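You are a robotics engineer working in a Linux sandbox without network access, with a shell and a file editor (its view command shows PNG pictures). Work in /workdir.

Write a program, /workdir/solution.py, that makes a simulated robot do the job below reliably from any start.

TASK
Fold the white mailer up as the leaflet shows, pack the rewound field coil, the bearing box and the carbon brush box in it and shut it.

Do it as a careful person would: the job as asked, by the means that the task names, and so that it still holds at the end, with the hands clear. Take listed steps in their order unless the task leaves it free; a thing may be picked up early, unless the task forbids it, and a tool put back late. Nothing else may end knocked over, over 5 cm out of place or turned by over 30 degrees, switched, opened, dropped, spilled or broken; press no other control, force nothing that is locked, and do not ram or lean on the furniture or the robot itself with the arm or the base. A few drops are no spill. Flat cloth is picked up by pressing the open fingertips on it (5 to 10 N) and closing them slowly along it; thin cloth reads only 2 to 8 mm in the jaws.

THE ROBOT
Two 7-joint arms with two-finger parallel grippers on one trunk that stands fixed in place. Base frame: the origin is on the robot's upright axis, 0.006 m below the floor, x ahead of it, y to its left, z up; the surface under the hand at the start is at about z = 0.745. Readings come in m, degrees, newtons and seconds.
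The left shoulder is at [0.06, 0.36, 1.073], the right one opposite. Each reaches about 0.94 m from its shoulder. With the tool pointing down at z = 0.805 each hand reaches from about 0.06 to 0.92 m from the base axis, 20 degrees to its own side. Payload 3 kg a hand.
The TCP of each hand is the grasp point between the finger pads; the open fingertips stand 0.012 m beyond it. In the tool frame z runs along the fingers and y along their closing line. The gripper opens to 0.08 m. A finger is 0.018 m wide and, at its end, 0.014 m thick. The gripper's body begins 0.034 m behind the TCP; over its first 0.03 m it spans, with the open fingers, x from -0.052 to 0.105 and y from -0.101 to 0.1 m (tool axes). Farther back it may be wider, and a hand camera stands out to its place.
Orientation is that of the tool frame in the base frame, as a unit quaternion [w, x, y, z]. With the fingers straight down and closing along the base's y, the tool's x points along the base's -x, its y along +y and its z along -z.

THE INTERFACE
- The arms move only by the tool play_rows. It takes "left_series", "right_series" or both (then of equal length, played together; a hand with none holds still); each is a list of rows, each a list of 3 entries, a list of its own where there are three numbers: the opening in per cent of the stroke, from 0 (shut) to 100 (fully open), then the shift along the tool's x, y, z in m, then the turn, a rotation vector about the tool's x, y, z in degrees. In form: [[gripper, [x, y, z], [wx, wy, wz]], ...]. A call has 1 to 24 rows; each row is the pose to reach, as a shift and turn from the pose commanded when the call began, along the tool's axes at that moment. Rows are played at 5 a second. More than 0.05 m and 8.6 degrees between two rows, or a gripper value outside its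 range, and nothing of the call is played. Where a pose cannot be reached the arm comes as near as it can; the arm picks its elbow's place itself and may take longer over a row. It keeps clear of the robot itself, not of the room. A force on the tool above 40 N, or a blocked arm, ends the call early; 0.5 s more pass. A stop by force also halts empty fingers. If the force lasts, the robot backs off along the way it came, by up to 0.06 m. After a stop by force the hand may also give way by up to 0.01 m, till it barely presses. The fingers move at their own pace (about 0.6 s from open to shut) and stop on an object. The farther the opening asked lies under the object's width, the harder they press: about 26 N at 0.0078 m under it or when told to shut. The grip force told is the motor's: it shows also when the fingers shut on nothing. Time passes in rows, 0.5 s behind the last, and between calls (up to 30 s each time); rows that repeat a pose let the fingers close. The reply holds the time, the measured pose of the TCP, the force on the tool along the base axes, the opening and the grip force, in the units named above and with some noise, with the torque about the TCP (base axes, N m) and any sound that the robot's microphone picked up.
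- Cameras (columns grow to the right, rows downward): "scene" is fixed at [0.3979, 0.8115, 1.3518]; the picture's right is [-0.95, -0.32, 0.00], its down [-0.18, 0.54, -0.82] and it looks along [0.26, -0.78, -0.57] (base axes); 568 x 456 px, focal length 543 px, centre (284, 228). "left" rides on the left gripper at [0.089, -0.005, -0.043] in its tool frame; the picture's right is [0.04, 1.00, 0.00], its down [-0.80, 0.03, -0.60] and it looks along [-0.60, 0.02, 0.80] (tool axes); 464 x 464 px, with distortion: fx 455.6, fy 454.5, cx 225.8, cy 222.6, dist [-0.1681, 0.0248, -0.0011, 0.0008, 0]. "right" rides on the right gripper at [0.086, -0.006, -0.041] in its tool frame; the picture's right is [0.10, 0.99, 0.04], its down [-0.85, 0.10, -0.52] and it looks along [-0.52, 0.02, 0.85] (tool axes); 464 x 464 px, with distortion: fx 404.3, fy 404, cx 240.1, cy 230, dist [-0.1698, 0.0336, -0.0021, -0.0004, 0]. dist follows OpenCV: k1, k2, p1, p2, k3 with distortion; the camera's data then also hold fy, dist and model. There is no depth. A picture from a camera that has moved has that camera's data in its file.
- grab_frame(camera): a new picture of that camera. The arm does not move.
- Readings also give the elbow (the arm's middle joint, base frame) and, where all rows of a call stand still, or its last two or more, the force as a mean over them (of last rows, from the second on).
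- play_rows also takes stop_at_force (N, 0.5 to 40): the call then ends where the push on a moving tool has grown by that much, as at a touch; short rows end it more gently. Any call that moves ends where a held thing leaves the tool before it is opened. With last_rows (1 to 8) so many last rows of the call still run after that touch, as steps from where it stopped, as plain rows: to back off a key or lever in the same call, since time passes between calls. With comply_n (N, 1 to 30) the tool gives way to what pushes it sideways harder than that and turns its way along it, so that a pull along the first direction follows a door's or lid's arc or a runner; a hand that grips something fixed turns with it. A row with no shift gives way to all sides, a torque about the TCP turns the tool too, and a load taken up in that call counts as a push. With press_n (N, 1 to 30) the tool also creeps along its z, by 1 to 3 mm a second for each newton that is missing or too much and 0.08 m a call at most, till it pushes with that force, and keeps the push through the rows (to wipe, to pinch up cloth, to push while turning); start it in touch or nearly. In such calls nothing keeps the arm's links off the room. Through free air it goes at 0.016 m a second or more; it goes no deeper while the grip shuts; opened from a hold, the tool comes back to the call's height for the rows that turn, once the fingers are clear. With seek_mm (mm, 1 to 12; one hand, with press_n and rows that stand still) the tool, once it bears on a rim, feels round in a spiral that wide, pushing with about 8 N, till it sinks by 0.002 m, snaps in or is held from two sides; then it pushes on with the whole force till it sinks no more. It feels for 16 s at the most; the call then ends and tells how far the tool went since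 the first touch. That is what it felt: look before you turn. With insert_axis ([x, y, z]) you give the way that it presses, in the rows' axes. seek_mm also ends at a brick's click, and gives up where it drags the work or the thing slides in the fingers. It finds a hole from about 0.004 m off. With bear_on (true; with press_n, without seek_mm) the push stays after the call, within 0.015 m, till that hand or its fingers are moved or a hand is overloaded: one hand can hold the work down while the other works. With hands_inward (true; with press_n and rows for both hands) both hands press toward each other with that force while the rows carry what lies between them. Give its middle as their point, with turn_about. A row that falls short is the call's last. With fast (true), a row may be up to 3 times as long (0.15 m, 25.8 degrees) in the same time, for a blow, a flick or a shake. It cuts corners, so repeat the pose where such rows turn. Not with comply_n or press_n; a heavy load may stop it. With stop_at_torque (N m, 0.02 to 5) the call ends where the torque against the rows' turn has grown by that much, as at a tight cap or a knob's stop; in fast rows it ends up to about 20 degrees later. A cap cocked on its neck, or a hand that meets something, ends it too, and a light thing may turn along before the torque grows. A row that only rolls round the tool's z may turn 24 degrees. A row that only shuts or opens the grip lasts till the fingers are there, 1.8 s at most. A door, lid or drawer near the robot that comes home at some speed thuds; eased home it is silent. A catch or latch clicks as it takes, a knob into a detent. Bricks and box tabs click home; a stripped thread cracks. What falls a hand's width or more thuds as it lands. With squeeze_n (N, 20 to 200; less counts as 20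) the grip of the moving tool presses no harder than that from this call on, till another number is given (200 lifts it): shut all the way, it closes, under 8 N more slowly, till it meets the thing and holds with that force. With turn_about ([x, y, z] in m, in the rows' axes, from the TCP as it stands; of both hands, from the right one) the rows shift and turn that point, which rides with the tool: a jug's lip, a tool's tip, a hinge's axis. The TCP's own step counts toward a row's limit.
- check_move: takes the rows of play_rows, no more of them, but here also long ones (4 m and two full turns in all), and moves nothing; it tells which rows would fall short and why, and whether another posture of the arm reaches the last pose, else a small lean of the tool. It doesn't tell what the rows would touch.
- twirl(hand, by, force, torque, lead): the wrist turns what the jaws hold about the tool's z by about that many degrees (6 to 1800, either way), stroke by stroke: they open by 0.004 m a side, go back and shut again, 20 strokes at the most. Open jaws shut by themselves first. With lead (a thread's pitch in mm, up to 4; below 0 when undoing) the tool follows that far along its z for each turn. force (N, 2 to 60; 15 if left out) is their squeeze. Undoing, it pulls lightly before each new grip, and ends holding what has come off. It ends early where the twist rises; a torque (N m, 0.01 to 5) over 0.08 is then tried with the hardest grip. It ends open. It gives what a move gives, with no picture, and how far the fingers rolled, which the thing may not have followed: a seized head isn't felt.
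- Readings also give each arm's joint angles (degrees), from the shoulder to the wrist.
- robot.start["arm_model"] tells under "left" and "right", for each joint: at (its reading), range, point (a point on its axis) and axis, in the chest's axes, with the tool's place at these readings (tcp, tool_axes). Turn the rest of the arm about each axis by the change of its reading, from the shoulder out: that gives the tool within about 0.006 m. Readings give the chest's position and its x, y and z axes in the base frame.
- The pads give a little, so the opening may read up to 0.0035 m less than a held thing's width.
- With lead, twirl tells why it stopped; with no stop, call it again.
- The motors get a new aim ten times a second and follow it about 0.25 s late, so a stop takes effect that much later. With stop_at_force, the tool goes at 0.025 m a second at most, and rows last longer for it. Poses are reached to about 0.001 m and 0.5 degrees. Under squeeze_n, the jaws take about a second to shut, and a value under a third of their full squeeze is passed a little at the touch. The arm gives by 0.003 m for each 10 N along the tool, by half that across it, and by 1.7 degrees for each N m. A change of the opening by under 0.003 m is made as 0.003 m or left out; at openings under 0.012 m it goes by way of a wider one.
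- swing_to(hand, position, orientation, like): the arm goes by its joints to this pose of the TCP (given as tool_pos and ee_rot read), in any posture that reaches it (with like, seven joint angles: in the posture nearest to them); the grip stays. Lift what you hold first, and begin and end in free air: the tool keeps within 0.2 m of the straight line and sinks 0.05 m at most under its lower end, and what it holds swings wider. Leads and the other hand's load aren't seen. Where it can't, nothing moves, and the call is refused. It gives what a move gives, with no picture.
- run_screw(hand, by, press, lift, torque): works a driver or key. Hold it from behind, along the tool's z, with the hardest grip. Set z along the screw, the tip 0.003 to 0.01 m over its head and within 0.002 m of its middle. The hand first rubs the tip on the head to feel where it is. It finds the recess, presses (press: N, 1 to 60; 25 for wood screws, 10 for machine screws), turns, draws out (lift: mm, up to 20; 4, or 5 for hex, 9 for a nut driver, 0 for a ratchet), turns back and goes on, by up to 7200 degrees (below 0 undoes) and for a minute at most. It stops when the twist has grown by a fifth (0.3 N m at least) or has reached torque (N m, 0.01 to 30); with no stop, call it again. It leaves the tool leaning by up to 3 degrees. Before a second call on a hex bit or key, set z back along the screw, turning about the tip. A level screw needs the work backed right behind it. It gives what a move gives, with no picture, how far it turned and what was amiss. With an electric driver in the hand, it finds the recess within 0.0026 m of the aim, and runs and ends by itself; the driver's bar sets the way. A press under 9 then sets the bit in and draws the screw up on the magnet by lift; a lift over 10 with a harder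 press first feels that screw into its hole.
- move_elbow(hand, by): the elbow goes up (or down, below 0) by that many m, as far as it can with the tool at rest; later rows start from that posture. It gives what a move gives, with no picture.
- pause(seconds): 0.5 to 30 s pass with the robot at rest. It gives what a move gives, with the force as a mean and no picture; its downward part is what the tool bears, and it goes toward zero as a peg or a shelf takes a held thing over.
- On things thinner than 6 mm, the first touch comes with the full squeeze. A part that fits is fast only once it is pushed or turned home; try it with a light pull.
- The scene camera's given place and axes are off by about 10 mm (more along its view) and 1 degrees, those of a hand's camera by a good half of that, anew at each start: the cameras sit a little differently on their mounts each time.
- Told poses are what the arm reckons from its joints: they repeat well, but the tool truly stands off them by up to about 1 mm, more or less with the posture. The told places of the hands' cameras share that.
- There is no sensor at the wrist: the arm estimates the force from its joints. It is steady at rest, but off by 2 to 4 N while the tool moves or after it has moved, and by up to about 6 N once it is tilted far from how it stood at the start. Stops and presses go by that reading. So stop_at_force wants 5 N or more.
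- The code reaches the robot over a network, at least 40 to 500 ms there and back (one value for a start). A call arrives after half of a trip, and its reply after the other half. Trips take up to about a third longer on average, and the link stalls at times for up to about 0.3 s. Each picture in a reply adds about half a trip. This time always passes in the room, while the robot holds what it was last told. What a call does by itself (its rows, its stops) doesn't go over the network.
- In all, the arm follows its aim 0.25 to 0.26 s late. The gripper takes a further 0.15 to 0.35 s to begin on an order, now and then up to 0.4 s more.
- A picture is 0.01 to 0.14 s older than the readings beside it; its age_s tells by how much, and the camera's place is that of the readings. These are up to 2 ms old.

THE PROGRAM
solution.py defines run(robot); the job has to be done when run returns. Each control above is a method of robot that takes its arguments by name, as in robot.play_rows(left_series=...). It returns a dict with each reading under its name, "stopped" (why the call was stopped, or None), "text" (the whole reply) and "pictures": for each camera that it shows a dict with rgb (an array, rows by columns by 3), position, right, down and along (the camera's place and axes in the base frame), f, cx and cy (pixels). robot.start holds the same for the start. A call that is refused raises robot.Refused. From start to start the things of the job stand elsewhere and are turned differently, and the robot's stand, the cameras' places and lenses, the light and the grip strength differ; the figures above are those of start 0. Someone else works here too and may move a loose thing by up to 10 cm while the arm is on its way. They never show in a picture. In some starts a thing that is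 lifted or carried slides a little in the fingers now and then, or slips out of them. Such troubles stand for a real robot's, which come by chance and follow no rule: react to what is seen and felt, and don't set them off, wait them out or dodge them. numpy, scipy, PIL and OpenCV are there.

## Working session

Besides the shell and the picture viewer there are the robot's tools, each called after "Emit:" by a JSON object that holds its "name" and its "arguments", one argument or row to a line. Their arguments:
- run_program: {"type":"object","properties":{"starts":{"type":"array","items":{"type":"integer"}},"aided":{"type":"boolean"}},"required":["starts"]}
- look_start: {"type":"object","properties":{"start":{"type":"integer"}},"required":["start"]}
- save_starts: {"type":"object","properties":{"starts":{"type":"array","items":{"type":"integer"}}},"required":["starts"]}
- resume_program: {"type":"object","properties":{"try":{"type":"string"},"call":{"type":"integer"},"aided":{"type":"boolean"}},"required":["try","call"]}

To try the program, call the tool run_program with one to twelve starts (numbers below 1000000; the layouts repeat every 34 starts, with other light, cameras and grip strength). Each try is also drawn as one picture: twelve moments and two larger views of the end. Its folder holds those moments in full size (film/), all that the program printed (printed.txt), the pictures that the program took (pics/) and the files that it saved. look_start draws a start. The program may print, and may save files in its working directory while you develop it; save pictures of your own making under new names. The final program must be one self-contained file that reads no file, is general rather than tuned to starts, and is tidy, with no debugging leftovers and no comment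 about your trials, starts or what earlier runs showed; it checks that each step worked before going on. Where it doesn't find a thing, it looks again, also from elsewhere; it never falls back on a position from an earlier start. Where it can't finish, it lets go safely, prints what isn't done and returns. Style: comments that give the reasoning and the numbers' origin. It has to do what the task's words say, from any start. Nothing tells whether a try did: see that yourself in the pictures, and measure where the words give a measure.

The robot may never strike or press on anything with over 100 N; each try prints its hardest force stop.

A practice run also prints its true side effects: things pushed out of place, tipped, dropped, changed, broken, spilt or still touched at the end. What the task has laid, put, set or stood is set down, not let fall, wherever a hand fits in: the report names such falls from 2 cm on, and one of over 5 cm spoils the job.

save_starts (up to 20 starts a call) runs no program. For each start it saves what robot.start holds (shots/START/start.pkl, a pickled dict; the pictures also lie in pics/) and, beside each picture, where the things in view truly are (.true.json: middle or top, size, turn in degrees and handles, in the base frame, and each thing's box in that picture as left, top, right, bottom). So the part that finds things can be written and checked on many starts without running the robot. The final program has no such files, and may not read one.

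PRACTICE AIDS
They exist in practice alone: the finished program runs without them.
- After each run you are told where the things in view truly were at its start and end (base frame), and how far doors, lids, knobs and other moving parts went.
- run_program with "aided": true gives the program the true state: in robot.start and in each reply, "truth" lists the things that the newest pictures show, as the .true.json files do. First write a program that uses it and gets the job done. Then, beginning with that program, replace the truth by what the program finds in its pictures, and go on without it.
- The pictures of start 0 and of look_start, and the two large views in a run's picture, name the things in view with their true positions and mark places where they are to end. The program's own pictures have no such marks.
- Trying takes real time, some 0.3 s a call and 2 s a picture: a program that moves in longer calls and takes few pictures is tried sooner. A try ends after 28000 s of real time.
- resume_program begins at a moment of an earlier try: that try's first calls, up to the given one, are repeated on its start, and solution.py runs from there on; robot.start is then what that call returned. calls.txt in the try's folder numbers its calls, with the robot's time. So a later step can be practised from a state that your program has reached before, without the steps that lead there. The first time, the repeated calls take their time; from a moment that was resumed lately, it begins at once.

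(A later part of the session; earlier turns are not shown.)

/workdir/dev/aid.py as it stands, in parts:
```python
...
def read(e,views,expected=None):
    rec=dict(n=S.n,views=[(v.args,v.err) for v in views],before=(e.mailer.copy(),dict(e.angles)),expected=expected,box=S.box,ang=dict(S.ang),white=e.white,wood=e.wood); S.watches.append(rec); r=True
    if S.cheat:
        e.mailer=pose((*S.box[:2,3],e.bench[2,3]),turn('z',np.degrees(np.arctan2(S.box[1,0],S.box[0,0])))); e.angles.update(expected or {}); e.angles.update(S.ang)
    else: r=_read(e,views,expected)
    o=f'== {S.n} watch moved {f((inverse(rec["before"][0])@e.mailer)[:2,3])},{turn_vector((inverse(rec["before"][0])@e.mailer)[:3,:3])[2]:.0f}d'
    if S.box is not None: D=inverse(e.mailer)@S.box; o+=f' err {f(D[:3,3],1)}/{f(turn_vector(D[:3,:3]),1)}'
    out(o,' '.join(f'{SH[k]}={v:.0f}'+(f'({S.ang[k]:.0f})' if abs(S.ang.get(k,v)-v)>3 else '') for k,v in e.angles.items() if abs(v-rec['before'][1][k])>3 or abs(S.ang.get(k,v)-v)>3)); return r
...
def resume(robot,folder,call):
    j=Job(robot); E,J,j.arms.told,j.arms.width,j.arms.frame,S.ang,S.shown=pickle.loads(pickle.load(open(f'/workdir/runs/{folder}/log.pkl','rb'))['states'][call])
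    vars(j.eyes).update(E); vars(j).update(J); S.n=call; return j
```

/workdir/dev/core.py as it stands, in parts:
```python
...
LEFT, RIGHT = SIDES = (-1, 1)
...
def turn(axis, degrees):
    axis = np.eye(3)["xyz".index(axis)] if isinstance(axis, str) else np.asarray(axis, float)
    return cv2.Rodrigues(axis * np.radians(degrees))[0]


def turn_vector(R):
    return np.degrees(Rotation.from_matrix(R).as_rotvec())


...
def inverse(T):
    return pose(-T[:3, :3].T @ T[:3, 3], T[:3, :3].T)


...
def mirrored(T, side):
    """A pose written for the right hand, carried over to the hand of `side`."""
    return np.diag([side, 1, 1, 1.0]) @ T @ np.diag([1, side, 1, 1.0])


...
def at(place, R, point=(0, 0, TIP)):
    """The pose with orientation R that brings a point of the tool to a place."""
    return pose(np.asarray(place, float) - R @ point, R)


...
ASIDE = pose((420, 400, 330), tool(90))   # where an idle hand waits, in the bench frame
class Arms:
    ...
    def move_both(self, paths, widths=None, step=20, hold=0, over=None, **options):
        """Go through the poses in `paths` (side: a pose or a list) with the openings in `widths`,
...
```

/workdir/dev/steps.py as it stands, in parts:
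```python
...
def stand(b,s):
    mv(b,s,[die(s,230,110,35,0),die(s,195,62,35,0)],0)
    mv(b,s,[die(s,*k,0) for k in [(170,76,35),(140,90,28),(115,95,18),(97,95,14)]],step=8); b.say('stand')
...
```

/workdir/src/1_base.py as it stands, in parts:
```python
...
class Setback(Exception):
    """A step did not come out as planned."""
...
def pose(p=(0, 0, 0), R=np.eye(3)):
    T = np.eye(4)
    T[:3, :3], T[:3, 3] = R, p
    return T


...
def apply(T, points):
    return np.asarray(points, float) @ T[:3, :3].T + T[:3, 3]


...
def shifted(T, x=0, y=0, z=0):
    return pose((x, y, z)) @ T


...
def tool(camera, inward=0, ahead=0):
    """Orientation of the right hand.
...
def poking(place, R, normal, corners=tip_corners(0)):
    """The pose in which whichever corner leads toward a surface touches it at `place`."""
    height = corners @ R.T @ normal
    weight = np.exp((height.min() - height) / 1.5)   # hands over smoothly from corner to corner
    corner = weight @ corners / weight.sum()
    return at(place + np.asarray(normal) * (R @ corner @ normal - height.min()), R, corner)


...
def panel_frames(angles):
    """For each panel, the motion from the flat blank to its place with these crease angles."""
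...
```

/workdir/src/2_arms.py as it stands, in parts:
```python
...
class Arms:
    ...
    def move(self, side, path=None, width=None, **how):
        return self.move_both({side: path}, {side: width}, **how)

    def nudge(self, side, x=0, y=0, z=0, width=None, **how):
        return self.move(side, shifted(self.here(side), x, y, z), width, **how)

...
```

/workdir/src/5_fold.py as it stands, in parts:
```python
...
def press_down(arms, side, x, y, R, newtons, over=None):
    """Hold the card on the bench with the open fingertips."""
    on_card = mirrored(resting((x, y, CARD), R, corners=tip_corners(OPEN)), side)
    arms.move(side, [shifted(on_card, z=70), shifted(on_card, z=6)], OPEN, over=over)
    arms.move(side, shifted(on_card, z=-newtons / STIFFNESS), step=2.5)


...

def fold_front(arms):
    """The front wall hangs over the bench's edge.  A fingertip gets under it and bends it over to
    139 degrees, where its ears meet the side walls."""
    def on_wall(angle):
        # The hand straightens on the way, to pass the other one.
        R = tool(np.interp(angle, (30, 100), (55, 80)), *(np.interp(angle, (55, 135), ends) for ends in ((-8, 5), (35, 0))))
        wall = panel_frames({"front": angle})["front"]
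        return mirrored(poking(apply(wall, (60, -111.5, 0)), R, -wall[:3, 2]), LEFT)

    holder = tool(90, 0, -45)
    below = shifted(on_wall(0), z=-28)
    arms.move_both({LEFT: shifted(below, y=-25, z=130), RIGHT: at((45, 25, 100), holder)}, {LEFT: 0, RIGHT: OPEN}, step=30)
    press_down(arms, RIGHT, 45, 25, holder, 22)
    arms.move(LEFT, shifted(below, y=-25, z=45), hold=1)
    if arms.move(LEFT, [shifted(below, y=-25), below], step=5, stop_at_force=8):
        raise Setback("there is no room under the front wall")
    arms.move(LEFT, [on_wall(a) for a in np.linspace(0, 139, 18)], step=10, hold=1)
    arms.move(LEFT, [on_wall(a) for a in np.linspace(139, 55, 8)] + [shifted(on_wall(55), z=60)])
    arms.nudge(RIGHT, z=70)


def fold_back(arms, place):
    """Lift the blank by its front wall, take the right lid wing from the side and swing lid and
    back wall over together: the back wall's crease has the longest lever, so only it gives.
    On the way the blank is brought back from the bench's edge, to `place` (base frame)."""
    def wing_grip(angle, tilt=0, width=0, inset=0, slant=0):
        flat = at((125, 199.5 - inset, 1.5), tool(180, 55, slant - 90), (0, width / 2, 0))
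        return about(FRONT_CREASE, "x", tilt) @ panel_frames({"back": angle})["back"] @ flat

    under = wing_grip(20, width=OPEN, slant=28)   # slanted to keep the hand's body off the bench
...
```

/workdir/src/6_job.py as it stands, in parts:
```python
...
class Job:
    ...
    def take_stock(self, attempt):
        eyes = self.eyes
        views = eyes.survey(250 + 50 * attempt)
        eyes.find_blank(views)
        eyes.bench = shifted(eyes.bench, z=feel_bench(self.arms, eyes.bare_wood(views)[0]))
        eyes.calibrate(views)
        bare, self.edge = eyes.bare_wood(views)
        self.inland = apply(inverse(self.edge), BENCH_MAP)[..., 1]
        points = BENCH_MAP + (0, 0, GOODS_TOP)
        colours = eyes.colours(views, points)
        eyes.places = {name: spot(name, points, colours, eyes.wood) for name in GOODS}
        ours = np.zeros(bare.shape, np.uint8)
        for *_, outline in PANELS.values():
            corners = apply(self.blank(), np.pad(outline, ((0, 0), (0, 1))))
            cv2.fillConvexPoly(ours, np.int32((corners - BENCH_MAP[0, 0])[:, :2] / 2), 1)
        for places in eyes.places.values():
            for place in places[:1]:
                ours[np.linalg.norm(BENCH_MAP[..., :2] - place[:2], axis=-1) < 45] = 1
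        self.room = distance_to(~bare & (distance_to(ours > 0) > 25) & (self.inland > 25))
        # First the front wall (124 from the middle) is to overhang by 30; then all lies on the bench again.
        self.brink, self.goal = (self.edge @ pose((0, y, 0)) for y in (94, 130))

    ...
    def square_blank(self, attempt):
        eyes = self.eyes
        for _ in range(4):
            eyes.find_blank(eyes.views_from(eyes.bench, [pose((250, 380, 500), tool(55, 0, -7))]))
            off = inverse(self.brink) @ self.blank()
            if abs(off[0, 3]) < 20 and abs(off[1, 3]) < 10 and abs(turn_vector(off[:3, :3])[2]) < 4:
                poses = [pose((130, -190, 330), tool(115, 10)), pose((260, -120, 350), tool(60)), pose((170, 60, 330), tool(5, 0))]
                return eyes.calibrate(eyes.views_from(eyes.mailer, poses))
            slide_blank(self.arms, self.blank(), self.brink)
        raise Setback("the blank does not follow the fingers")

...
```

```bash
cd /workdir && cat dev/steps.py; cat runs/046_start23/out.txt | grep -v "views_from\|set_down\|pick_up\|park\|look_at\|slide_b\|feel_b"
```

```text
from lib import *
H={1:'right',-1:'left'}; G={1:'gr',-1:'gl'}
DOWN=[0,0,-1]
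def tool(s,cam,tilt=0,roll=0,yaw=0):
    """cam: where the camera points with the tool upright: 0 outward, 90 to the robot, 180 inward, -90 away"""
    c=np.radians(cam); return rot('x',roll)@rot('z',s*yaw)@rot('y',s*tilt)@aim(DOWN,[s*np.cos(c),-np.sin(c),0])
def mv(b,s,P,g=None,**k): return b.go(**{H[s]:P,G[s]:g},**k)
def cs(a): return np.cos(np.radians(a)),np.sin(np.radians(a))
def touch(p,R,n,w=0):
    """pose whose fingertips' nearest corner along -n lies on the plane through p; the tips' middle lies over p"""
    n=unit(n); C=np.array([[x,y,0] for x in (-9,9) for y in (-14-w/2,14+w/2)])@R.T
    return at(np.array(p,float)-n*(C@n).min(),R)
def reframe(b): b.M=b.true_box(True)
def lift(b,s,dz=60,g=None): mv(b,s,pose([0,0,dz])@b.loc(H[s]),g)
def press(b,s,x,y,R,w=0,n=15):
    mv(b,s,[touch([x,y,70],R,[0,0,1],w),touch([x,y,8],R,[0,0,1],w)],w,step=30)
    mv(b,s,touch([x,y,3-n/2.6],R,[0,0,1],w),step=2.5)
def about(p,axis,deg):
    R=rot(axis,deg); p=np.array(p,float); return pose(p-R@p,R)
up=lambda T,z,x=0,y=0:pose([x,y,z])@T
def nose(p,R,n,w=0):
    """pose whose fingertips' foremost corner along -n lies at p"""
    n=unit(n); C=np.array([[x,y,12] for x in (-9,9) for y in (-14-w/2,14+w/2)]); d=C@R.T@n; k=np.exp(-(d-d.min())/1.5); c=k@C/k.sum()
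    return at(np.array(p,float)+n*((R@c)@n-d.min()),R,c)
def front(b):
    RH=tool(1,90,0,roll=-45)
    R=lambda a:tool(-1,np.interp(a,[30,100],[55,80]),np.interp(a,[55,135],[-8,5]),roll=np.interp(a,[55,135],[35,0]))
    def arc(a,r=50):
        c,s=cs(a); return nose([-60,-61.5-r*c-1.5*s,1.5+r*s-1.5*c],R(a),[0,-s,-c])
    U=up(arc(0),-28)
    b.go(left=up(U,130,y=-10),right=at([45,25,100],RH),gl=0,gr=80,step=40)
    press(b,1,45,25,RH,80,22); b.say('held')
    mv(b,-1,[up(U,50,y=-25),up(U,0,y=-25),U]); b.say('under')
    for a0,a1 in ((0,30),(30,100),(100,139)):
        mv(b,-1,[arc(a) for a in np.linspace(a0,a1,6)],step=10); b.say(f'a{a1}',['left'])
    mv(b,-1,[arc(a) for a in np.linspace(139,55,8)]+[up(arc(55),60)]); b.say('front done')
def wallgrip(s,a=90,x=55,r=50):
    c,sn=cs(a); return at([s*x,-61.5-r*c,1.5+r*sn],tool(s,0,0,roll=90-a),[0,0,0])
def pinch(b,s,a=90):
    mv(b,s,[pose([0,0,70])@wallgrip(s,a),wallgrip(s,a)],80,step=30)
    mv(b,s,None,0,hold=2); b.say('pinched',[H[s]])
def wing(B,B0=None,w=0,r=138,x=125):
    c,s=cs(B); return at([x,61.5+r*c,1.5+r*s],tool(1,180,55,roll=(B if B0 is None else B0)-90),[0,w/2,0])
def where(b,n,p):
    from geo import frames
    return np.round(app(inv(b.M)@b.true_box()@frames(b.ang)[n],p))

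def lidgrip(B,base=0,L=0,w=0,dr=0):
    return about([0,-61.5,1.5],'x',base)@about([0,61.5,1.5],'x',B)@pose([0,dr,0])@about([0,124,1.5],'x',L)@wing(0,0,w)
def back(b):
    mv(b,1,[up(b.loc('right'),60),up(wing(20,48,80),80,x=90)])
    pinch(b,-1); W=wallgrip(-1)
    mv(b,-1,up(about([0,0,0],'y',-17)@W,65),step=10); b.say('lifted',['left'])
    mv(b,1,[up(wing(20,48,80),0,x=60),wing(20,48,80)]); b.say('under')
    b.go(left=[W],right=[lidgrip(4,23,0,80)],step=10); b.say('lowered')
    b.go(right=[lidgrip(4,23,0,w) for w in (70,55,40,25,10,3,3)],gr=[60,45,30,15,5,0,0],hold=2); b.say('pinched'); out(np.round(app(inv(b.true_box()@__import__('geo').frames(b.ang)['rw']),b.meas('right')[:3,3]),1))
    mv(b,1,[lidgrip(a,np.interp(a,[4,50],[23,0])) for a in np.linspace(4,90,14)]); b.say('90')
    mv(b,1,lidgrip(90,dr=-4),step=2); b.say('strut')
    RH=tool(-1,0,20)
    mv(b,-1,None,50); mv(b,-1,[up(W,40),up(W,40,x=-150),at([-200,0,80],RH)],80); b.say('free')
    press(b,-1,-200,0,RH,80,18); b.say('held')
    for a0,a1 in ((90,115),(115,137)):
        mv(b,1,[lidgrip(a,dr=-2) for a in np.linspace(a0,a1,5)]); b.say(f'a{a1}',['right'])
    mv(b,1,[lidgrip(a,dr=-2) for a in np.linspace(135,68,10)]); b.say('back',['right'])
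    mv(b,1,None,60); mv(b,1,b.loc('right')@pose([0,0,-60])); b.say('released',['right'])
from geo import frames
def mirror(T,s):
    S=np.diag([s,1,1,1.]); return S@T@np.diag([1,s,1,1.])
def earpose(s,end,e,wall,off=0):
    R=tool(1,np.interp(e,[0,112],[152,230]),50,np.interp(e,[0,40,112],[-5,0,21])) if end>0 else tool(1,np.interp(e,[0,112],[160,130]),np.interp(e,[60,140],[40,25]),-5)
    E=frames({'F':wall,'B':wall,'rbe':e,'rfe':e})['rbe' if end>0 else 'rfe']; n=-E[:3,2]
    C=np.array([[x,y,z] for x in (-9,9) for y in (-14,14) for z in (0,-10)])@R.T
    return mirror(at(app(E,[94.7+38,end*(61.5+35),0])+n*(off-(C@n).min()),R),s)
def ears(b,s,top=140):
    for end in (1,-1):
        a=b.ang['B' if end>0 else 'F']; P=lambda e,off=0:earpose(s,end,e,a+3*np.sin(np.radians(e)),off)
        mv(b,s,[up(P(0,7),50,x=s*70),up(P(0,7),10,x=s*45),P(0,7)],0); b.say('at ear',[H[s]])
        for a0,a1 in ((0,60),(60,top)):
            mv(b,s,[P(e) for e in np.linspace(a0,a1,7)]); b.say(f'e{a1}',[H[s]])
        mv(b,s,[P(e) for e in np.linspace(top,60,6)]+[up(P(60),50,x=s*50)]); b.say('released',[H[s]])
def chain(s,o,t,i,d,R,w=0,off=0):
    E=frames({'ro':o,'rt':t,'ri':i})['ri']; return mirror(nose(app(E,[168.3+d,0,-off]),R,-E[:3,2],w),s)
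def pinch(b,s,a=75,x=50):
    W=wallgrip(s,a,x)
    mv(b,s,[up(W,70),W],60,step=30)
    mv(b,s,None,0,hold=2); b.sync(H[s]); b.say('pinched',[H[s]])
def prefold(b,s):
    W=b.loc(H[-s]); U=mirror(at([205,0,31],tool(1,180,65)),s)
    mv(b,s,[up(U,70,x=s*60),up(U,5,x=s*55)],0)
    mv(b,-s,up(about([0,0,0],'y',-10*s)@W,45),step=10); b.say('lifted',[H[-s]]); out(where(b,H[s][0]+'i',[s*228,0,0]))
    mv(b,s,U); mv(b,-s,W,step=10); b.say('lowered')
    K=np.array([(20,6,5,44,65),(45,12,10,38,60),(70,17,14,36,50),(92,25,20,35,40)])
    P=lambda o:chain(s,*[np.interp(o,K[:,0],K[:,j]) for j in range(4)],tool(1,np.interp(o,[35,80],[180,130]),np.interp(o,K[:,0],K[:,4])))
    for a0,a1 in ((20,50),(50,75),(75,92)):
        mv(b,s,[P(o) for o in np.linspace(a0,a1,6)]); b.say(f'o{a1}')
    mv(b,s,[P(o) for o in np.linspace(92,35,8)]+[up(P(35),20,x=s*70)]); b.say('released')
def onears(s,w,dz):
    return mirror(at([96,0,6.7+np.sqrt(66**2-(61.5-w/2-14)**2)+dz],tool(1,180,70)),s)
def earhold(b,s):
    mv(b,s,[up(onears(s,80,25),0,x=s*40),onears(s,80,12)],80)
    mv(b,s,onears(s,80,-1),step=3); b.say('on ears',[H[s]])
def upright(b,s):
    ws=[80,80,74,68,62,56,50,44,38,32,26,20,15,10,5,0,0]
    mv(b,s,[onears(s,w,np.interp(w,[0,30],[-4,-1])) for w in ws],ws[2:]+[0,0],hold=2); b.say('upright')
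def die(s,x,z,tilt,w=46,roll=8):
    R=tool(1,90,tilt,roll); return mirror(at([x,0,z],R,[0,w/2+7,12]),s)
def stand(b,s):
    mv(b,s,[die(s,230,110,35,0),die(s,195,62,35,0)],0)
    mv(b,s,[die(s,*k,0) for k in [(170,76,35),(140,90,28),(115,95,18),(97,95,14)]],step=8); b.say('stand')
def roll(b,s):
    mv(b,s,[die(s,95,97,10,w) for w in (5,15,30,46)],[15,30,46,46]); b.say('opened')
    for K,w in (([(80,101,5),(62,92,0),(52,73,0)],46),([(52,50,0)],46),([(52,27,0)],46)):
        mv(b,s,[die(s,*k,w) for k in K],w,step=8); b.say('roll')
    P=lambda w,z:die(s,np.interp(w,[9.8,46],[99.5,105])-w-7,z,0,w)
    for ws in ((38,30),(24,18),(13,)):
        mv(b,s,[P(w,27) for w in ws],list(ws),hold=2,step=2); b.say(f'w{ws[-1]}')
    for z in (23,20,17): mv(b,s,P(13,z),step=1.5); b.say(f'z{z}')
    mv(b,s,P(10,17),10,hold=2); b.say('w10')
def upright(b,s):
    for ws,dz in (((72,64,56),-1),((50,44,38),-1),((32,26,20),-2),((15,10,6),-3)):
        if mv(b,s,[onears(s,w,dz) for w in ws],list(ws),hold=1): raise SystemExit
        b.say(f'w{ws[-1]}',[H[s]])
    mv(b,s,onears(s,6,-5),hold=1); b.say('upright')
def vdie(s,w,t,d,x=99.5,dz=0): return mirror(at([x,0,65+dz],tool(1,90,t,8),[0,-w/2,12-d]),s)
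def sidegrip(s,y=0): return mirror(at([94.6,y,38],tool(1,90,0,8)),s)
def holdside(b,s):
    mv(b,s,[up(sidegrip(s),50),sidegrip(s)],40); mv(b,s,None,0,hold=2); b.sync(H[s]); b.say('held',[H[s]])
def flatten(b,s):
    P=lambda x,z=42:mirror(at([x,0,z],tool(1,180,60)),s)
    mv(b,s,[P(150,95),P(150)],50)
    for x in (95,75,60): mv(b,s,P(x),step=10); b.say(f'x{x}',[H[s]])
    for w in (60,68,74): mv(b,s,None,w,hold=2); b.say(f'w{w}',[H[s]])
    mv(b,s,None,50,hold=1); mv(b,s,P(150)); b.say('out')
def wallgrip(s,a=90,x=55,r=50,tilt=0):
    c,sn=cs(a); return at([s*x,-61.5-r*c,1.5+r*sn],tool(s,0,tilt,roll=90-a),[0,0,0])
def pinch(b,s,a=75,x=50,tilt=0):
    W=wallgrip(s,a,x,tilt=tilt)
    mv(b,s,[up(W,70),W],60,step=30)
    mv(b,s,None,0,hold=2); b.sync(H[s]); b.say('pinched',[H[s]])
def roll(b,s):
    mv(b,s,[die(s,95,97,10,w) for w in (5,15,30,46)],[15,30,46,46]); b.say('opened')
    mv(b,s,[die(s,*k,46) for k in [(80,101,5),(62,92,0),(52,73,0),(52,50,0)]],step=8); b.say('roll')
    mv(b,s,vdie(s,46,-12,35,104),step=8); b.say('down')
    for ws in ((38,32,27),(23,19,16),(12,)):
        mv(b,s,[vdie(s,max(w,14),-12,36,np.interp(w,[14,46],[99.5,104])) for w in ws],list(ws),hold=2); b.say(f'w{ws[-1]}')
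    for dz in (-5,-8,-11):
        mv(b,s,vdie(s,14,-12,36,99.5,dz)); b.say(f'dz{dz}',[H[s]])
        if 'heard' in b.r: break
    mv(b,s,vdie(s,14,-12,36,99.5,0)); mv(b,s,None,40,hold=2); lift(b,s,70); b.say('off')
def tuckhold(b,s):
    W=at([s*30,61.5,212],tool(s,0,10))
    mv(b,s,[up(W,50),W],60,step=30); mv(b,s,None,0,hold=2); mv(b,s,up(W,-2.5)); b.say('tuck held',[H[s]])
def wingpose(s,a,w=50,off=0):
    """the front finger on the wing's outer face"""
    R=tool(1,180,80); E=frames({'B':90,'rw':a})['rw']; n=-E[:3,2]
    sg=-np.sign(R[1,1]); C=np.array([[0,sg*y,12] for y in (w/2,w/2+14)]); d=C@R.T@n; k=np.exp(-(d-d.min())/1.5); c=k@C/k.sum()
    return mirror(at(app(E,[87+34,197,0])+n*(off+(R@c)@n-d.min()+1.5*abs(n[0])),R,c),s)
def wingfold(b,s):
    mv(b,s,[up(wingpose(s,0,50,12),0,x=s*50),wingpose(s,0,50,12)],50); b.say('at wing',[H[s]])
    for a0,a1 in ((0,45),(45,100),(100,155)):
        mv(b,s,[wingpose(s,a) for a in np.linspace(a0,a1,6)]); b.say(f'w{a1}')
    P=lambda w:mirror(at([56,np.interp(w,[6,30,50],[60,62,70]),137],tool(1,180,80)),s)
    mv(b,s,[P(w) for w in (45,35,25,15,6)],[35,25,15,5,0],hold=2); b.say('squeezed')
def wingfree(b,s):
    T=b.loc(H[s]); mv(b,s,up(T,0,y=-12),50,hold=2); mv(b,s,[up(T,0,s*35,-14),up(T,0,s*80,-14)]); b.say('wing free')
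def tuckpose(s,T,w=38,off=0,x=25):
    R=tool(1,0,10,roll=np.interp(T,[0,108],[0,-30])); E=frames({'B':90,'T':T})['T']; n=-E[:3,2]
    sg=-np.sign(R[1,1]); C=np.array([[0,sg*y,12] for y in (w/2,w/2+14)]); d=C@R.T@n; k=np.exp(-(d-d.min())/1.5); c=k@C/k.sum()
    return mirror(at(app(E,[x,244+32,0])+n*(off+(R@c)@n-d.min()),R,c),s)
def tuckfold(b,s):
    mv(b,s,[up(tuckpose(s,0,38,15),50),tuckpose(s,0,38,15)],38); b.say('at tuck',[H[s]])
    for a0,a1 in ((0,50),(50,108)):
        mv(b,s,[tuckpose(s,a) for a in np.linspace(a0,a1,6)]); b.say(f't{a1}')
def rimhold(b,s):
    P=lambda dz:mirror(at([95,0,66.8+dz],tool(1,180,50),[-9,0,12]),s)
    mv(b,s,[up(P(25),0,s*30),P(8)],50); mv(b,s,P(-5),step=3); b.say('rim',[H[s]])
def shut(b,s):
    P=lambda L:about([0,61.5,64],'x',L)@tuckpose(s,108)
    for a0,a1 in ((0,15),(15,30),(30,58),(58,66),(66,72)):
        mv(b,s,[P(a) for a in np.linspace(a0,a1,4)]); b.say(f'L{a1}',[H[s]])
    b.pic(H[s])
    Q=lambda L,roll,w:mirror(at(app(frames({'B':90,'L':L})['L'],[25,244-27,-1.5]),tool(1,0,10,roll),[0,np.sign(tool(1,0)[1,1])*w/2,12]),s)
    mv(b,s,[Q(72,30,46),Q(73,20,60),Q(74,15,60)],[60,60,60]); b.say('opened',[H[s]])
    for L in (78,82,86,89,92): mv(b,s,Q(L,10,60)); b.say(f'L{L}',[H[s]])
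    lift(b,s,40); b.say('off'); b.pic(H[s])
== 9 calibrate at -173,561,-157d err -0.3,-3.4,4.5/0.5
== 12 calibrate at -173,561,-157d err 0.3,-3.2,0.3/0.1
== 14 look field 228,593,121 err -2,-4,0d
== 26 look box -496,391,56 err 0,-2,0d
== 28 look brush 114,378,76 err -3,-2,-0d
== 41 calibrate at -170,563,-158d err 3.3,-2.7,0.3/0.6
   ~ 53 left 82,-51,-38,122,-24,105,16 > 21,-34,-2,124,1,97,-16 0.2,-0.4,-0.3
== 54 calibrate at -58,430,-89d err -2.0,-3.7,0.3/0.5
   ~ 66 left 71,-45,-34,123,-18,101,9 > 21,-34,-2,124,1,97,-16 -0.1,-0.3,-0.2
== 67 calibrate at 0,378,-1d err -3.1,-0.3,0.3/0.7
   ~ 71 right 2,-85,40,163,50,95,39 > 48,-64,9,168,15,68,74 0.2,-0.1,0.5
   ~ 78 right 77,-32,-45,140,-24,66,-38 > 26,-22,1,141,0,62,-58 -0.5,-0.1,0.1
== 78 calibrate at -2,377,-1d err -0.8,1.2,0.3/0.7
== 81 watch moved -1,1,0d err 0.0,0.0,0.3/0.0,0.0,0.0 
82 fold_front:778 L[-54,-148,92 F0,0,-2 g0.0] R[45,26,100 F-1,0,0 g80.0] box 0,0,0/0,0,0 
83 press_down:748 R[45,26,15 F-3,1,0 g80.0] 
84 press_down:749 R[45,26,9 F4,-5,26 g79.8] 
85 fold_front:780 L[-53,-148,8 F2,-1,-2 g0.0] R[45,26,9 F4,-5,27 g79.8] 
   ! 86 {'left hand out of reach, approached as far as the arm can': "row 2 (row 2: the arm would meet the robot's body; short by 0.004 m and 0.0 degrees)"} -37,-42,124,162,-14,2,72 26,40,8,111,20,70,20
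86 fold_front:781 L[-53,-148,1 F2,0,1 g0.0] R[45,26,9 F4,-5,27 g79.8] 
## front, attempt 1: left hand out of reach, approached as far as the arm can
87 let_go:1046 L[-53,-148,1 F1,-1,-1 g15.0] R[45,26,9 F4,-5,27 g79.8] 
88 let_go:1046 L[-43,-188,57 F1,-1,-1 g15.0] R[45,26,9 F4,-5,27 g79.8] 
89 let_go:1046 R[45,26,9 F4,-5,27 g79.8] 
90 let_go:1046 R[45,76,50 F-1,1,0 g80.0] box 0,3,0/0,0,0 
## Not done: front, and all that comes after it.
```

View /workdir/start0/pics/000_scene.png

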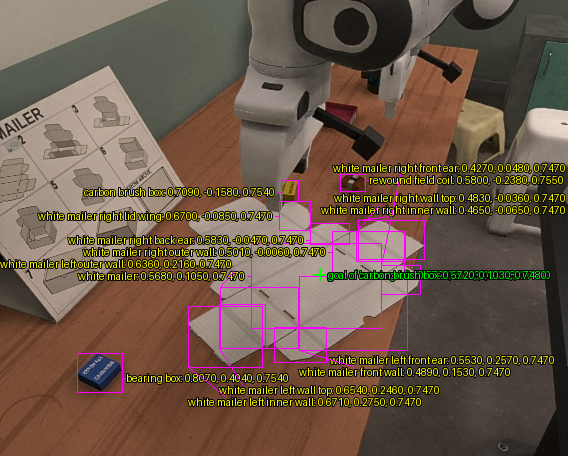

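```bash
cd /workdir && python3 - <<'E'
import re
p='src/6_job.py'; s=open(p).read()
s=s.replace("self.brink, self.goal = (self.edge @ pose((0, y, 0)) for y in (94, 130))","self.brink, self.goal = self.edge @ pose((50, 94, 0)), self.edge @ pose((0, 130, 0))")
s=s.replace("pose((130, -190, 330), tool(115, 10)), pose((260, -120, 350), tool(60))","pose((120, -110, 330), tool(115, 10, -8)), pose((240, -70, 350), tool(60, 0, -8))")
open(p,'w').write(s)
p='src/5_fold.py'; s=open(p).read()
s=s.replace("((-8, 5), (35, 0))","((-8, 5), (28, 0))")
open(p,'w').write(s)
E
cat > lf <<'E'
#!/bin/bash
# filtered log of the last N runs (default 1)
for d in $(ls -d /workdir/runs/*/ | sort -V | tail -${1:-1}); do echo $d; grep -v "views_from\|set_down\|pick_up\|park\|look_at\|slide_b\|feel_b" $d/out.txt | awk -v n=${2:-0} '{k=($1 ~ /^[0-9]+$/)?$1:$2; if (k !~ /^[0-9]+$/ || k+0>=n) print}'; done
E
chmod +x lf; ./full True
```

```text
(no output)
```

Emit:
{"name": "run_program", "arguments": {
  "starts": [23],
  "aided": true
}}

```text
start 23: the program ran to its end; ended at 162 s after 89 calls; force stops 0; side effects: none; picture: runs/047_start23/film.png
truly, at the start (base frame, m): white mailer middle [0.564, 0.174, 0.751], turned 113.0 degrees; rewound field coil middle [0.597, -0.23, 0.758], turned -149.0 degrees; white mailer inside top [0.56, 0.173, 0.752], turned 113.0 degrees; carbon brush box middle [0.38, -0.117, 0.758], turned -14.0 degrees; white mailer left lid wing middle [0.435, 0.001, 0.751], turned to -0.0 degrees (shut 90.0, open 0.0); white mailer left back ear middle [0.526, 0.026, 0.751], turned to -0.0 degrees (shut 90.0, open 0.0); white mailer left inner wall middle [0.641, -0.01, 0.751], turned to -0.0 degrees (shut 90.0, open 0.0); white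 mailer left wall top middle [0.627, 0.022, 0.751], turned to -0.0 degrees (shut 90.0, open 0.0); white mailer left outer wall middle [0.614, 0.054, 0.751], turned to -0.0 degrees (shut 90.0, open 0.0); white mailer right wall top middle [0.5, 0.326, 0.751], turned to -0.0 degrees (shut 90.0, open 0.0); white mailer right front ear middle [0.601, 0.323, 0.751], turned to -0.0 degrees (shut 90.0, open 0.0); white mailer right outer wall middle [0.514, 0.294, 0.751], turned to -0.0 degrees (shut 90.0, open 0.0); white mailer right inner wall middle [0.487, 0.358, 0.751], turned to -0.0 degrees (shut 90.0, open 0.0); white mailer lid middle [0.394, 0.103, 0.751], turned to -0.0 degrees (shut 90.0, open 0.0); white mailer back wall middle [0.478, 0.138, 0.751], turned to -0.0 degrees (shut 90.0, open 0.0); white mailer tuck flap middle [0.313, 0.069, 0.751], turned to 0.0 degrees (shut 90.0, open 0.0)
truly, at the end (base frame, m): white mailer middle [0.383, -0.047, 0.751], turned -91.0 degrees; rewound field coil middle [0.608, -0.332, 0.758], turned 179.0 degrees; white mailer inside top [0.387, -0.047, 0.752], turned -91.0 degrees; bearing box middle [0.393, 0.496, 0.757], turned 56.0 degrees; carbon brush box middle [0.41, -0.413, 0.758], turned 0.0 degrees; white mailer back wall middle [0.476, -0.048, 0.751], turned to 0.0 degrees (shut 90.0, open 0.0); white mailer right back ear middle [0.473, -0.17, 0.751], turned to 0.6 degrees (shut 90.0, open 0.0); white mailer front wall middle [0.29, -0.045, 0.751], turned to 0.0 degrees (shut 90.0, open 0.0); white mailer right outer wall middle [0.381, -0.177, 0.751], turned to 0.0 degrees (shut 90.0, open 0.0); white mailer lid middle [0.567, -0.049, 0.751], turned to -0.0 degrees (shut 90.0, open 0.0); white mailer right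 lid wing middle [0.567, -0.159, 0.751], turned to 0.0 degrees (shut 90.0, open 0.0); white mailer left front ear middle [0.293, 0.077, 0.751], turned to 0.0 degrees (shut 90.0, open 0.0); white mailer right wall top middle [0.381, -0.211, 0.751], turned to -0.0 degrees (shut 90.0, open 0.0); white mailer left back ear middle [0.476, 0.075, 0.751], turned to 0.2 degrees (shut 90.0, open 0.0); white mailer right inner wall middle [0.381, -0.246, 0.751], turned to 0.0 degrees (shut 90.0, open 0.0); white mailer right front ear middle [0.29, -0.168, 0.751], turned to 0.1 degrees (shut 90.0, open 0.0)
truly, parts that move: white mailer left lid wing turns from 90 (shut) to 0 (open) degrees: -0 at the start, -0 to -0 on the way, 0 at the end; white mailer left back ear turns from 90 (shut) to 0 (open) degrees: -0 at the start, -0 to 0.2 on the way, 0.2 at the end; white mailer left inner wall turns from 90 (shut) to 0 (open) degrees: -0 at the start, -0 to -0 on the way, 0 at the end; white mailer left wall top turns from 90 (shut) to 0 (open) degrees: -0 at the start, -0 to -0 on the way, 0 at the end; white mailer left outer wall turns from 90 (shut) to 0 (open) degrees: -0 at the start, -0 to -0 on the way, 0 at the end; white mailer right wall top turns from 90 (shut) to 0 (open) degrees: -0 at the start, -0 to -0 on the way, -0 at the end; white mailer right front ear turns from 90 (shut) to 0 (open) degrees: -0 at the start, -0 to 0.1 on the way, 0.1 at the end; white mailer right outer wall turns from 90 (shut) to 0 (open) degrees: -0 at the start, -0 to -0 on the way, 0 at the end
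front, attempt 1: left hand out of reach, approached as far as the arm can
Not done: front, and all that comes after it.
```

```bash
cd /workdir && ./lf 1 66
```

```text
/workdir/runs/047_start23/
== 66 calibrate at 49,381,-1d err -2.9,0.2,0.3/0.0
   ~ 70 right -14,-66,38,157,44,92,26 > 30,-51,4,161,17,72,54 0.4,0.3,-0.3
   ~ 77 right 54,-30,-30,143,-17,64,-50 > 21,-26,-1,144,0,62,-64 0.4,0.1,0.4
== 77 calibrate at 47,380,-1d err -0.5,1.2,0.3/-0.0
== 80 watch moved 0,1,0d err 0.0,0.0,0.3/0.0,0.0,0.0 
81 fold_front:778 L[-52,-150,95 F2,-1,-1 g0.0] R[45,25,99 F-1,1,0 g80.0] box 0,0,0/0,0,0 
82 press_down:748 R[45,24,16 F-2,1,0 g80.0] 
83 press_down:749 R[45,25,9 F1,-2,26 g80.0] 
84 fold_front:780 L[-53,-150,9 F0,0,-2 g0.0] R[45,25,9 F0,-2,26 g80.0] 
   ! 85 {'left hand out of reach, approached as far as the arm can': "row 5 (row 5: the arm would meet the robot's body; short by 0.008 m and 0.0 degrees)"} 47,24,21,146,-82,38,110 21,37,8,116,18,68,18
85 fold_front:781 L[-53,-150,-8 F1,0,0 g0.0] R[45,25,9 F1,-2,25 g80.0] 
## front, attempt 1: left hand out of reach, approached as far as the arm can
86 let_go:1046 L[-53,-151,-8 F1,0,0 g15.0] R[45,25,9 F1,-2,26 g80.0] 
87 let_go:1046 L[-44,-183,53 F1,-1,-2 g15.0] R[45,25,9 F1,-2,26 g80.0] 
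88 let_go:1046 R[45,25,9 F1,-2,26 g80.0] 
89 let_go:1046 R[46,73,50 F-1,0,-1 g80.0] box 0,2,0/0,0,0 
## Not done: front, and all that comes after it.
```

```bash
cd /workdir && ls runs/047_start23 runs/047_start23/film; python3 -c "
import cv2;i=cv2.imread('runs/047_start23/film.png');print(i.shape)"
```

```text
runs/047_start23:
calls.txt
film
film.png
log.pkl
out.txt
pics
printed.txt
solution.py

runs/047_start23/film:
00_0s.png
01_15s.png
02_30s.png
03_44s.png
04_55s.png
05_70s.png
06_89s.png
07_102s.png
08_114s.png
09_129s.png
10_148s.png
11_162s.png
(1000, 1280, 3)
```

View /workdir/runs/047_start23/film.png

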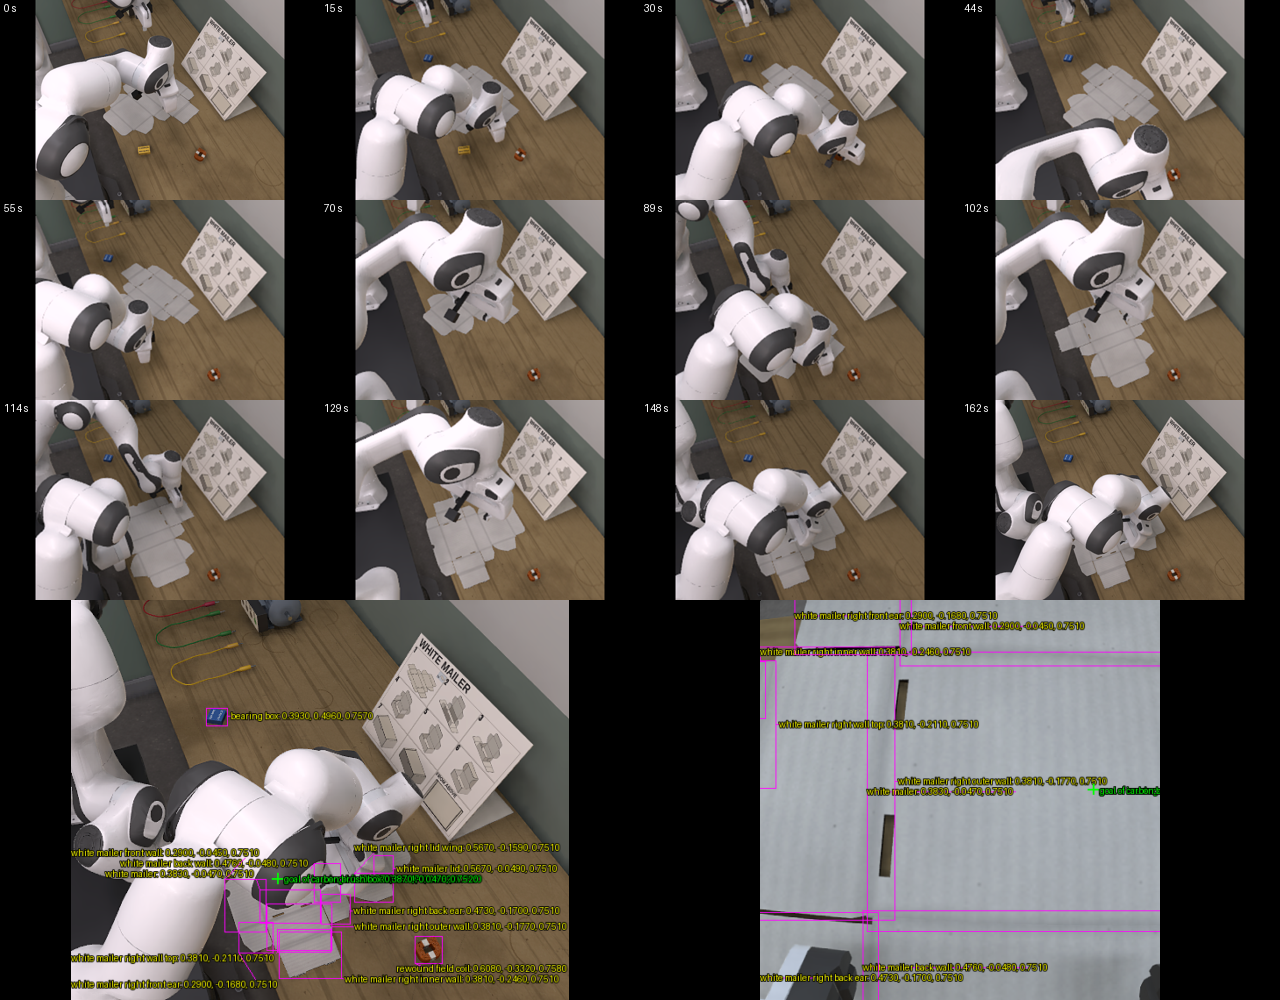

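```bash
cd /workdir && cat > solution.py <<'E'
import sys; sys.path.insert(0,'/workdir/dev')
import core, aid
from core import *
def run(robot):
    aid.S.cheat=True
    j=aid.resume(robot,'047_start23',80); a=j.arms
    a.frame=pose((0,0,740),turn('z',-90))
    a.move_both({LEFT:mirrored(at((10,330,150),tool(70,0,10)),LEFT),RIGHT:ASIDE},{LEFT:0})
    for y in (225,245):
      for lean in (0,8,15,20):
        o=[]
        for cam in (0,30,50,70,90,120):
            zs=list(range(40,-72,-5))
            P=[a.frame@mirrored(at((10,y,z),tool(cam,0,lean)),LEFT) for z in [120]+zs]
            rows=[[0,(D[:3,3]/1000).tolist(),turn_vector(D[:3,:3]).tolist()] for D in [inverse(a.told[LEFT])@T for T in P]]
            r=robot.check_move(left_series=rows); m=re.search(r'row (\d+)',r['text'])
            o.append(f'{cam}:{([120]+zs)[int(m.group(1))-1] if m else None}')
        aid.out(y,lean,*o)
    aid.out(r['text'][:300])
E
```

```text
(no output)
```

Emit:
{"name": "resume_program", "arguments": {
  "try": "047_start23",
  "call": 80,
  "aided": true
}}

```text
start 23: the program ran to its end; ended at 150 s after 49 calls; force stops 0; side effects: none; picture: runs/048_start23/film.png
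truly, at the start (base frame, m): white mailer middle [0.564, 0.174, 0.751], turned 113.0 degrees; rewound field coil middle [0.597, -0.23, 0.758], turned -149.0 degrees; white mailer inside top [0.56, 0.173, 0.752], turned 113.0 degrees; carbon brush box middle [0.38, -0.117, 0.758], turned -14.0 degrees; white mailer left lid wing middle [0.435, 0.001, 0.751], turned to -0.0 degrees (shut 90.0, open 0.0); white mailer left back ear middle [0.526, 0.026, 0.751], turned to -0.0 degrees (shut 90.0, open 0.0); white mailer left inner wall middle [0.641, -0.01, 0.751], turned to -0.0 degrees (shut 90.0, open 0.0); white mailer left wall top middle [0.627, 0.022, 0.751], turned to -0.0 degrees (shut 90.0, open 0.0); white mailer left outer wall middle [0.614, 0.054, 0.751], turned to -0.0 degrees (shut 90.0, open 0.0); white mailer right wall top middle [0.5, 0.326, 0.751], turned to -0.0 degrees (shut 90.0, open 0.0); white mailer right front ear middle [0.601, 0.323, 0.751], turned to -0.0 degrees (shut 90.0, open 0.0); white mailer right outer wall middle [0.514, 0.294, 0.751], turned to -0.0 degrees (shut 90.0, open 0.0); white mailer right inner wall middle [0.487, 0.358, 0.751], turned to -0.0 degrees (shut 90.0, open 0.0); white mailer lid middle [0.394, 0.103, 0.751], turned to -0.0 degrees (shut 90.0, open 0.0); white mailer back wall middle [0.478, 0.138, 0.751], turned to -0.0 degrees (shut 90.0, open 0.0); white mailer tuck flap middle [0.313, 0.069, 0.751], turned to 0.0 degrees (shut 90.0, open 0.0)
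truly, at the end (base frame, m): white mailer middle [0.381, -0.046, 0.751], turned -91.0 degrees; rewound field coil middle [0.608, -0.332, 0.758], turned 179.0 degrees; bearing box middle [0.393, 0.496, 0.757], turned 56.0 degrees; carbon brush box middle [0.41, -0.413, 0.758], turned 0.0 degrees; white mailer front wall middle [0.288, -0.045, 0.751], turned to -0.0 degrees (shut 90.0, open 0.0); white mailer left front ear middle [0.291, 0.077, 0.751], turned to 0.0 degrees (shut 90.0, open 0.0); white mailer left outer wall middle [0.383, 0.084, 0.751], turned to 0.0 degrees (shut 90.0, open 0.0); white mailer left wall top middle [0.383, 0.118, 0.751], turned to 0.0 degrees (shut 90.0, open 0.0); white mailer left inner wall middle [0.384, 0.153, 0.751], turned to 0.0 degrees (shut 90.0, open 0.0); white mailer back wall middle [0.474, -0.048, 0.751], turned to -0.0 degrees (shut 90.0, open 0.0); white mailer left back ear middle [0.474, 0.075, 0.751], turned to 0.2 degrees (shut 90.0, open 0.0); white mailer right front ear middle [0.288, -0.167, 0.751], turned to 0.1 degrees (shut 90.0, open 0.0); white mailer right outer wall middle [0.379, -0.176, 0.751], turned to 0.0 degrees (shut 90.0, open 0.0); white mailer right wall top middle [0.379, -0.211, 0.751], turned to -0.0 degrees (shut 90.0, open 0.0); white mailer right back ear middle [0.471, -0.17, 0.751], turned to 0.7 degrees (shut 90.0, open 0.0); white mailer lid middle [0.566, -0.049, 0.751], turned to 0.0 degrees (shut 90.0, open 0.0)
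truly, parts that move: white mailer left lid wing turns from 90 (shut) to 0 (open) degrees: -0 at the start, -0 to -0 on the way, 0 at the end; white mailer left back ear turns from 90 (shut) to 0 (open) degrees: -0 at the start, -0 to 0.2 on the way, 0.2 at the end; white mailer left inner wall turns from 90 (shut) to 0 (open) degrees: -0 at the start, -0 to -0 on the way, 0 at the end; white mailer left wall top turns from 90 (shut) to 0 (open) degrees: -0 at the start, -0 to -0 on the way, 0 at the end; white mailer left outer wall turns from 90 (shut) to 0 (open) degrees: -0 at the start, -0 to -0 on the way, 0 at the end; white mailer right wall top turns from 90 (shut) to 0 (open) degrees: -0 at the start, -0 to -0 on the way, -0 at the end; white mailer right front ear turns from 90 (shut) to 0 (open) degrees: -0 at the start, -0 to 0.1 on the way, 0.1 at the end; white mailer right outer wall turns from 90 (shut) to 0 (open) degrees: -0 at the start, -0 to -0 on the way, 0 at the end
```

```bash
cd /workdir && ./last
```

```text
/workdir/runs/048_start23/
81 run:8 L[-9,330,151 F1,-2,-1 g0.0] R[420,399,319 F0,0,0 g80.0] box 0,0,0/0,0,0 
225 0 0:-50 30:-50 50:-50 70:-65 90:-65 120:-55
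225 8 0:-35 30:-35 50:-40 70:-50 90:-50 120:-40
225 15 0:-25 30:-25 50:-30 70:-35 90:-35 120:-30
225 20 0:-15 30:-15 50:-20 70:-25 90:-25 120:-25
245 0 0:-50 30:-50 50:-65 70:-65 90:-65 120:-65
245 8 0:-35 30:-35 50:-45 70:-50 90:-50 120:-50
245 15 0:-20 30:-25 50:-30 70:-35 90:-35 120:-40
245 20 0:-15 30:-15 50:-25 70:-25 90:-25 120:-30
left hand would fall short: row 16, 17, 18, 19, 20, 21, 22, 23, 24 (row 16: the arm would meet the robot's body; short by 0.007 m and 0.0 degrees; no clear posture reaches the last pose from here; it does with the tool turned by [-14.0, 26.0, -5.0] degrees about the base axes)
```

```bash
cd /workdir && python3 - <<'E'
p='src/5_fold.py'; s=open(p).read()
a=s.index('def fold_front'); b=s.index('def fold_back')
s=s[:a]+'''def fold_front(arms):
    """The front wall hangs over the bench's edge.  A fingertip gets under it and bends it over to
    139 degrees, where its ears meet the side walls."""
    def on_wall(angle):
        # With more than 15 degrees of lean, the hand would come down on the robot's own stand.
        # So the wall's edge rides on the side of the fingers till the tip can reach in farther.
        R = tool(80, *(np.interp(angle, (75, 135), ends) for ends in ((0, 5), (15, 0))))
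        wall = panel_frames({"front": angle})["front"]
        return mirrored(poking(apply(wall, (60, np.interp(angle, (0, 45), (-117.5, -111.5)), 0)), R, -wall[:3, 2]), LEFT)

    holder = tool(90, 0, -45)
    below = shifted(on_wall(0), z=-15)
    arms.move_both({LEFT: shifted(below, y=-20, z=120), RIGHT: at((45, 25, 100), holder)}, {LEFT: 0, RIGHT: OPEN}, step=30)
    press_down(arms, RIGHT, 45, 25, holder, 22)
    arms.move(LEFT, shifted(below, y=-20, z=30), hold=1)
    if arms.move(LEFT, [shifted(below, y=-20), shifted(below, y=-7)], step=5, stop_at_force=8):
        raise Setback("there is no room under the front wall")
    arms.move(LEFT, [shifted(below, y=-1), on_wall(0)], step=4)
    arms.move(LEFT, [on_wall(a) for a in np.linspace(0, 139, 18)], step=10, hold=1)
    arms.move(LEFT, [on_wall(a) for a in np.linspace(139, 45, 9)] + [shifted(on_wall(45), y=-10, z=60)])
    arms.nudge(RIGHT, z=70)


'''+s[b:]
open(p,'w').write(s)
E
./res 047_start23 80 1 4
```

```text
(no output)
```

Emit:
{"name": "resume_program", "arguments": {
  "try": "047_start23",
  "call": 80,
  "aided": true
}}

```text
start 23: the program ran to its end; ended at 297 s after 61 calls; force stops 0; side effects: none; picture: runs/049_start23/film.png
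truly, at the start (base frame, m): white mailer middle [0.564, 0.174, 0.751], turned 113.0 degrees; rewound field coil middle [0.597, -0.23, 0.758], turned -149.0 degrees; white mailer inside top [0.56, 0.173, 0.752], turned 113.0 degrees; carbon brush box middle [0.38, -0.117, 0.758], turned -14.0 degrees; white mailer left lid wing middle [0.435, 0.001, 0.751], turned to -0.0 degrees (shut 90.0, open 0.0); white mailer left back ear middle [0.526, 0.026, 0.751], turned to -0.0 degrees (shut 90.0, open 0.0); white mailer left inner wall middle [0.641, -0.01, 0.751], turned to -0.0 degrees (shut 90.0, open 0.0); white mailer left wall top middle [0.627, 0.022, 0.751], turned to -0.0 degrees (shut 90.0, open 0.0); white mailer left outer wall middle [0.614, 0.054, 0.751], turned to -0.0 degrees (shut 90.0, open 0.0); white mailer right wall top middle [0.5, 0.326, 0.751], turned to -0.0 degrees (shut 90.0, open 0.0); white mailer right front ear middle [0.601, 0.323, 0.751], turned to -0.0 degrees (shut 90.0, open 0.0); white mailer right outer wall middle [0.514, 0.294, 0.751], turned to -0.0 degrees (shut 90.0, open 0.0); white mailer right inner wall middle [0.487, 0.358, 0.751], turned to -0.0 degrees (shut 90.0, open 0.0); white mailer lid middle [0.394, 0.103, 0.751], turned to -0.0 degrees (shut 90.0, open 0.0); white mailer back wall middle [0.478, 0.138, 0.751], turned to -0.0 degrees (shut 90.0, open 0.0); white mailer tuck flap middle [0.313, 0.069, 0.751], turned to 0.0 degrees (shut 90.0, open 0.0)
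truly, at the end (base frame, m): white mailer middle [0.41, 0.007, 0.751], turned -88.0 degrees; rewound field coil middle [0.608, -0.332, 0.758], turned 179.0 degrees; white mailer inside top [0.414, 0.007, 0.752], turned -88.0 degrees; bearing box middle [0.393, 0.496, 0.757], turned 56.0 degrees; carbon brush box middle [0.41, -0.413, 0.758], turned 0.0 degrees; white mailer right lid wing middle [0.552, -0.1, 0.847], turned to -0.5 degrees (shut 90.0, open 0.0); white mailer left lid wing middle [0.545, 0.121, 0.848], turned to 1.3 degrees (shut 90.0, open 0.0); white mailer right front ear middle [0.357, -0.099, 0.79], turned to 70.3 degrees (shut 90.0, open 0.0); white mailer left front ear middle [0.351, 0.11, 0.79], turned to 69.5 degrees (shut 90.0, open 0.0); white mailer right back ear middle [0.474, -0.098, 0.79], turned to 65.4 degrees (shut 90.0, open 0.0); white mailer left back ear middle [0.467, 0.111, 0.791], turned to 74.2 degrees (shut 90.0, open 0.0); white mailer right wall top middle [0.415, -0.158, 0.751], turned to -0.2 degrees (shut 90.0, open 0.0); white mailer left wall top middle [0.406, 0.172, 0.751], turned to -0.1 degrees (shut 90.0, open 0.0); white mailer right inner wall middle [0.416, -0.192, 0.751], turned to 0.1 degrees (shut 90.0, open 0.0); white mailer left inner wall middle [0.405, 0.206, 0.751], turned to 0.1 degrees (shut 90.0, open 0.0); white mailer right outer wall middle [0.414, -0.123, 0.751], turned to 0.0 degrees (shut 90.0, open 0.0)
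truly, parts that move: white mailer left lid wing turns from 90 (shut) to 0 (open) degrees: -0 at the start, -0 to 1.3 on the way, 1.3 at the end; white mailer left back ear turns from 90 (shut) to 0 (open) degrees: -0 at the start, -0 to 142.7 on the way, 74.2 at the end; white mailer left inner wall turns from 90 (shut) to 0 (open) degrees: -0 at the start, -0 to 3.8 on the way, 0.1 at the end; white mailer left wall top turns from 90 (shut) to 0 (open) degrees: -0 at the start, -0.1 to 4.3 on the way, -0.1 at the end; white mailer left outer wall turns from 90 (shut) to 0 (open) degrees: -0 at the start, -2.8 to 2.2 on the way, 0 at the end; white mailer right wall top turns from 90 (shut) to 0 (open) degrees: -0 at the start, -0.2 to -0 on the way, -0.2 at the end; white mailer right front ear turns from 90 (shut) to 0 (open) degrees: -0 at the start, -0 to 132 on the way, 70.3 at the end; white mailer right outer wall turns from 90 (shut) to 0 (open) degrees: -0 at the start, -0 to 1.1 on the way, 0 at the end
```

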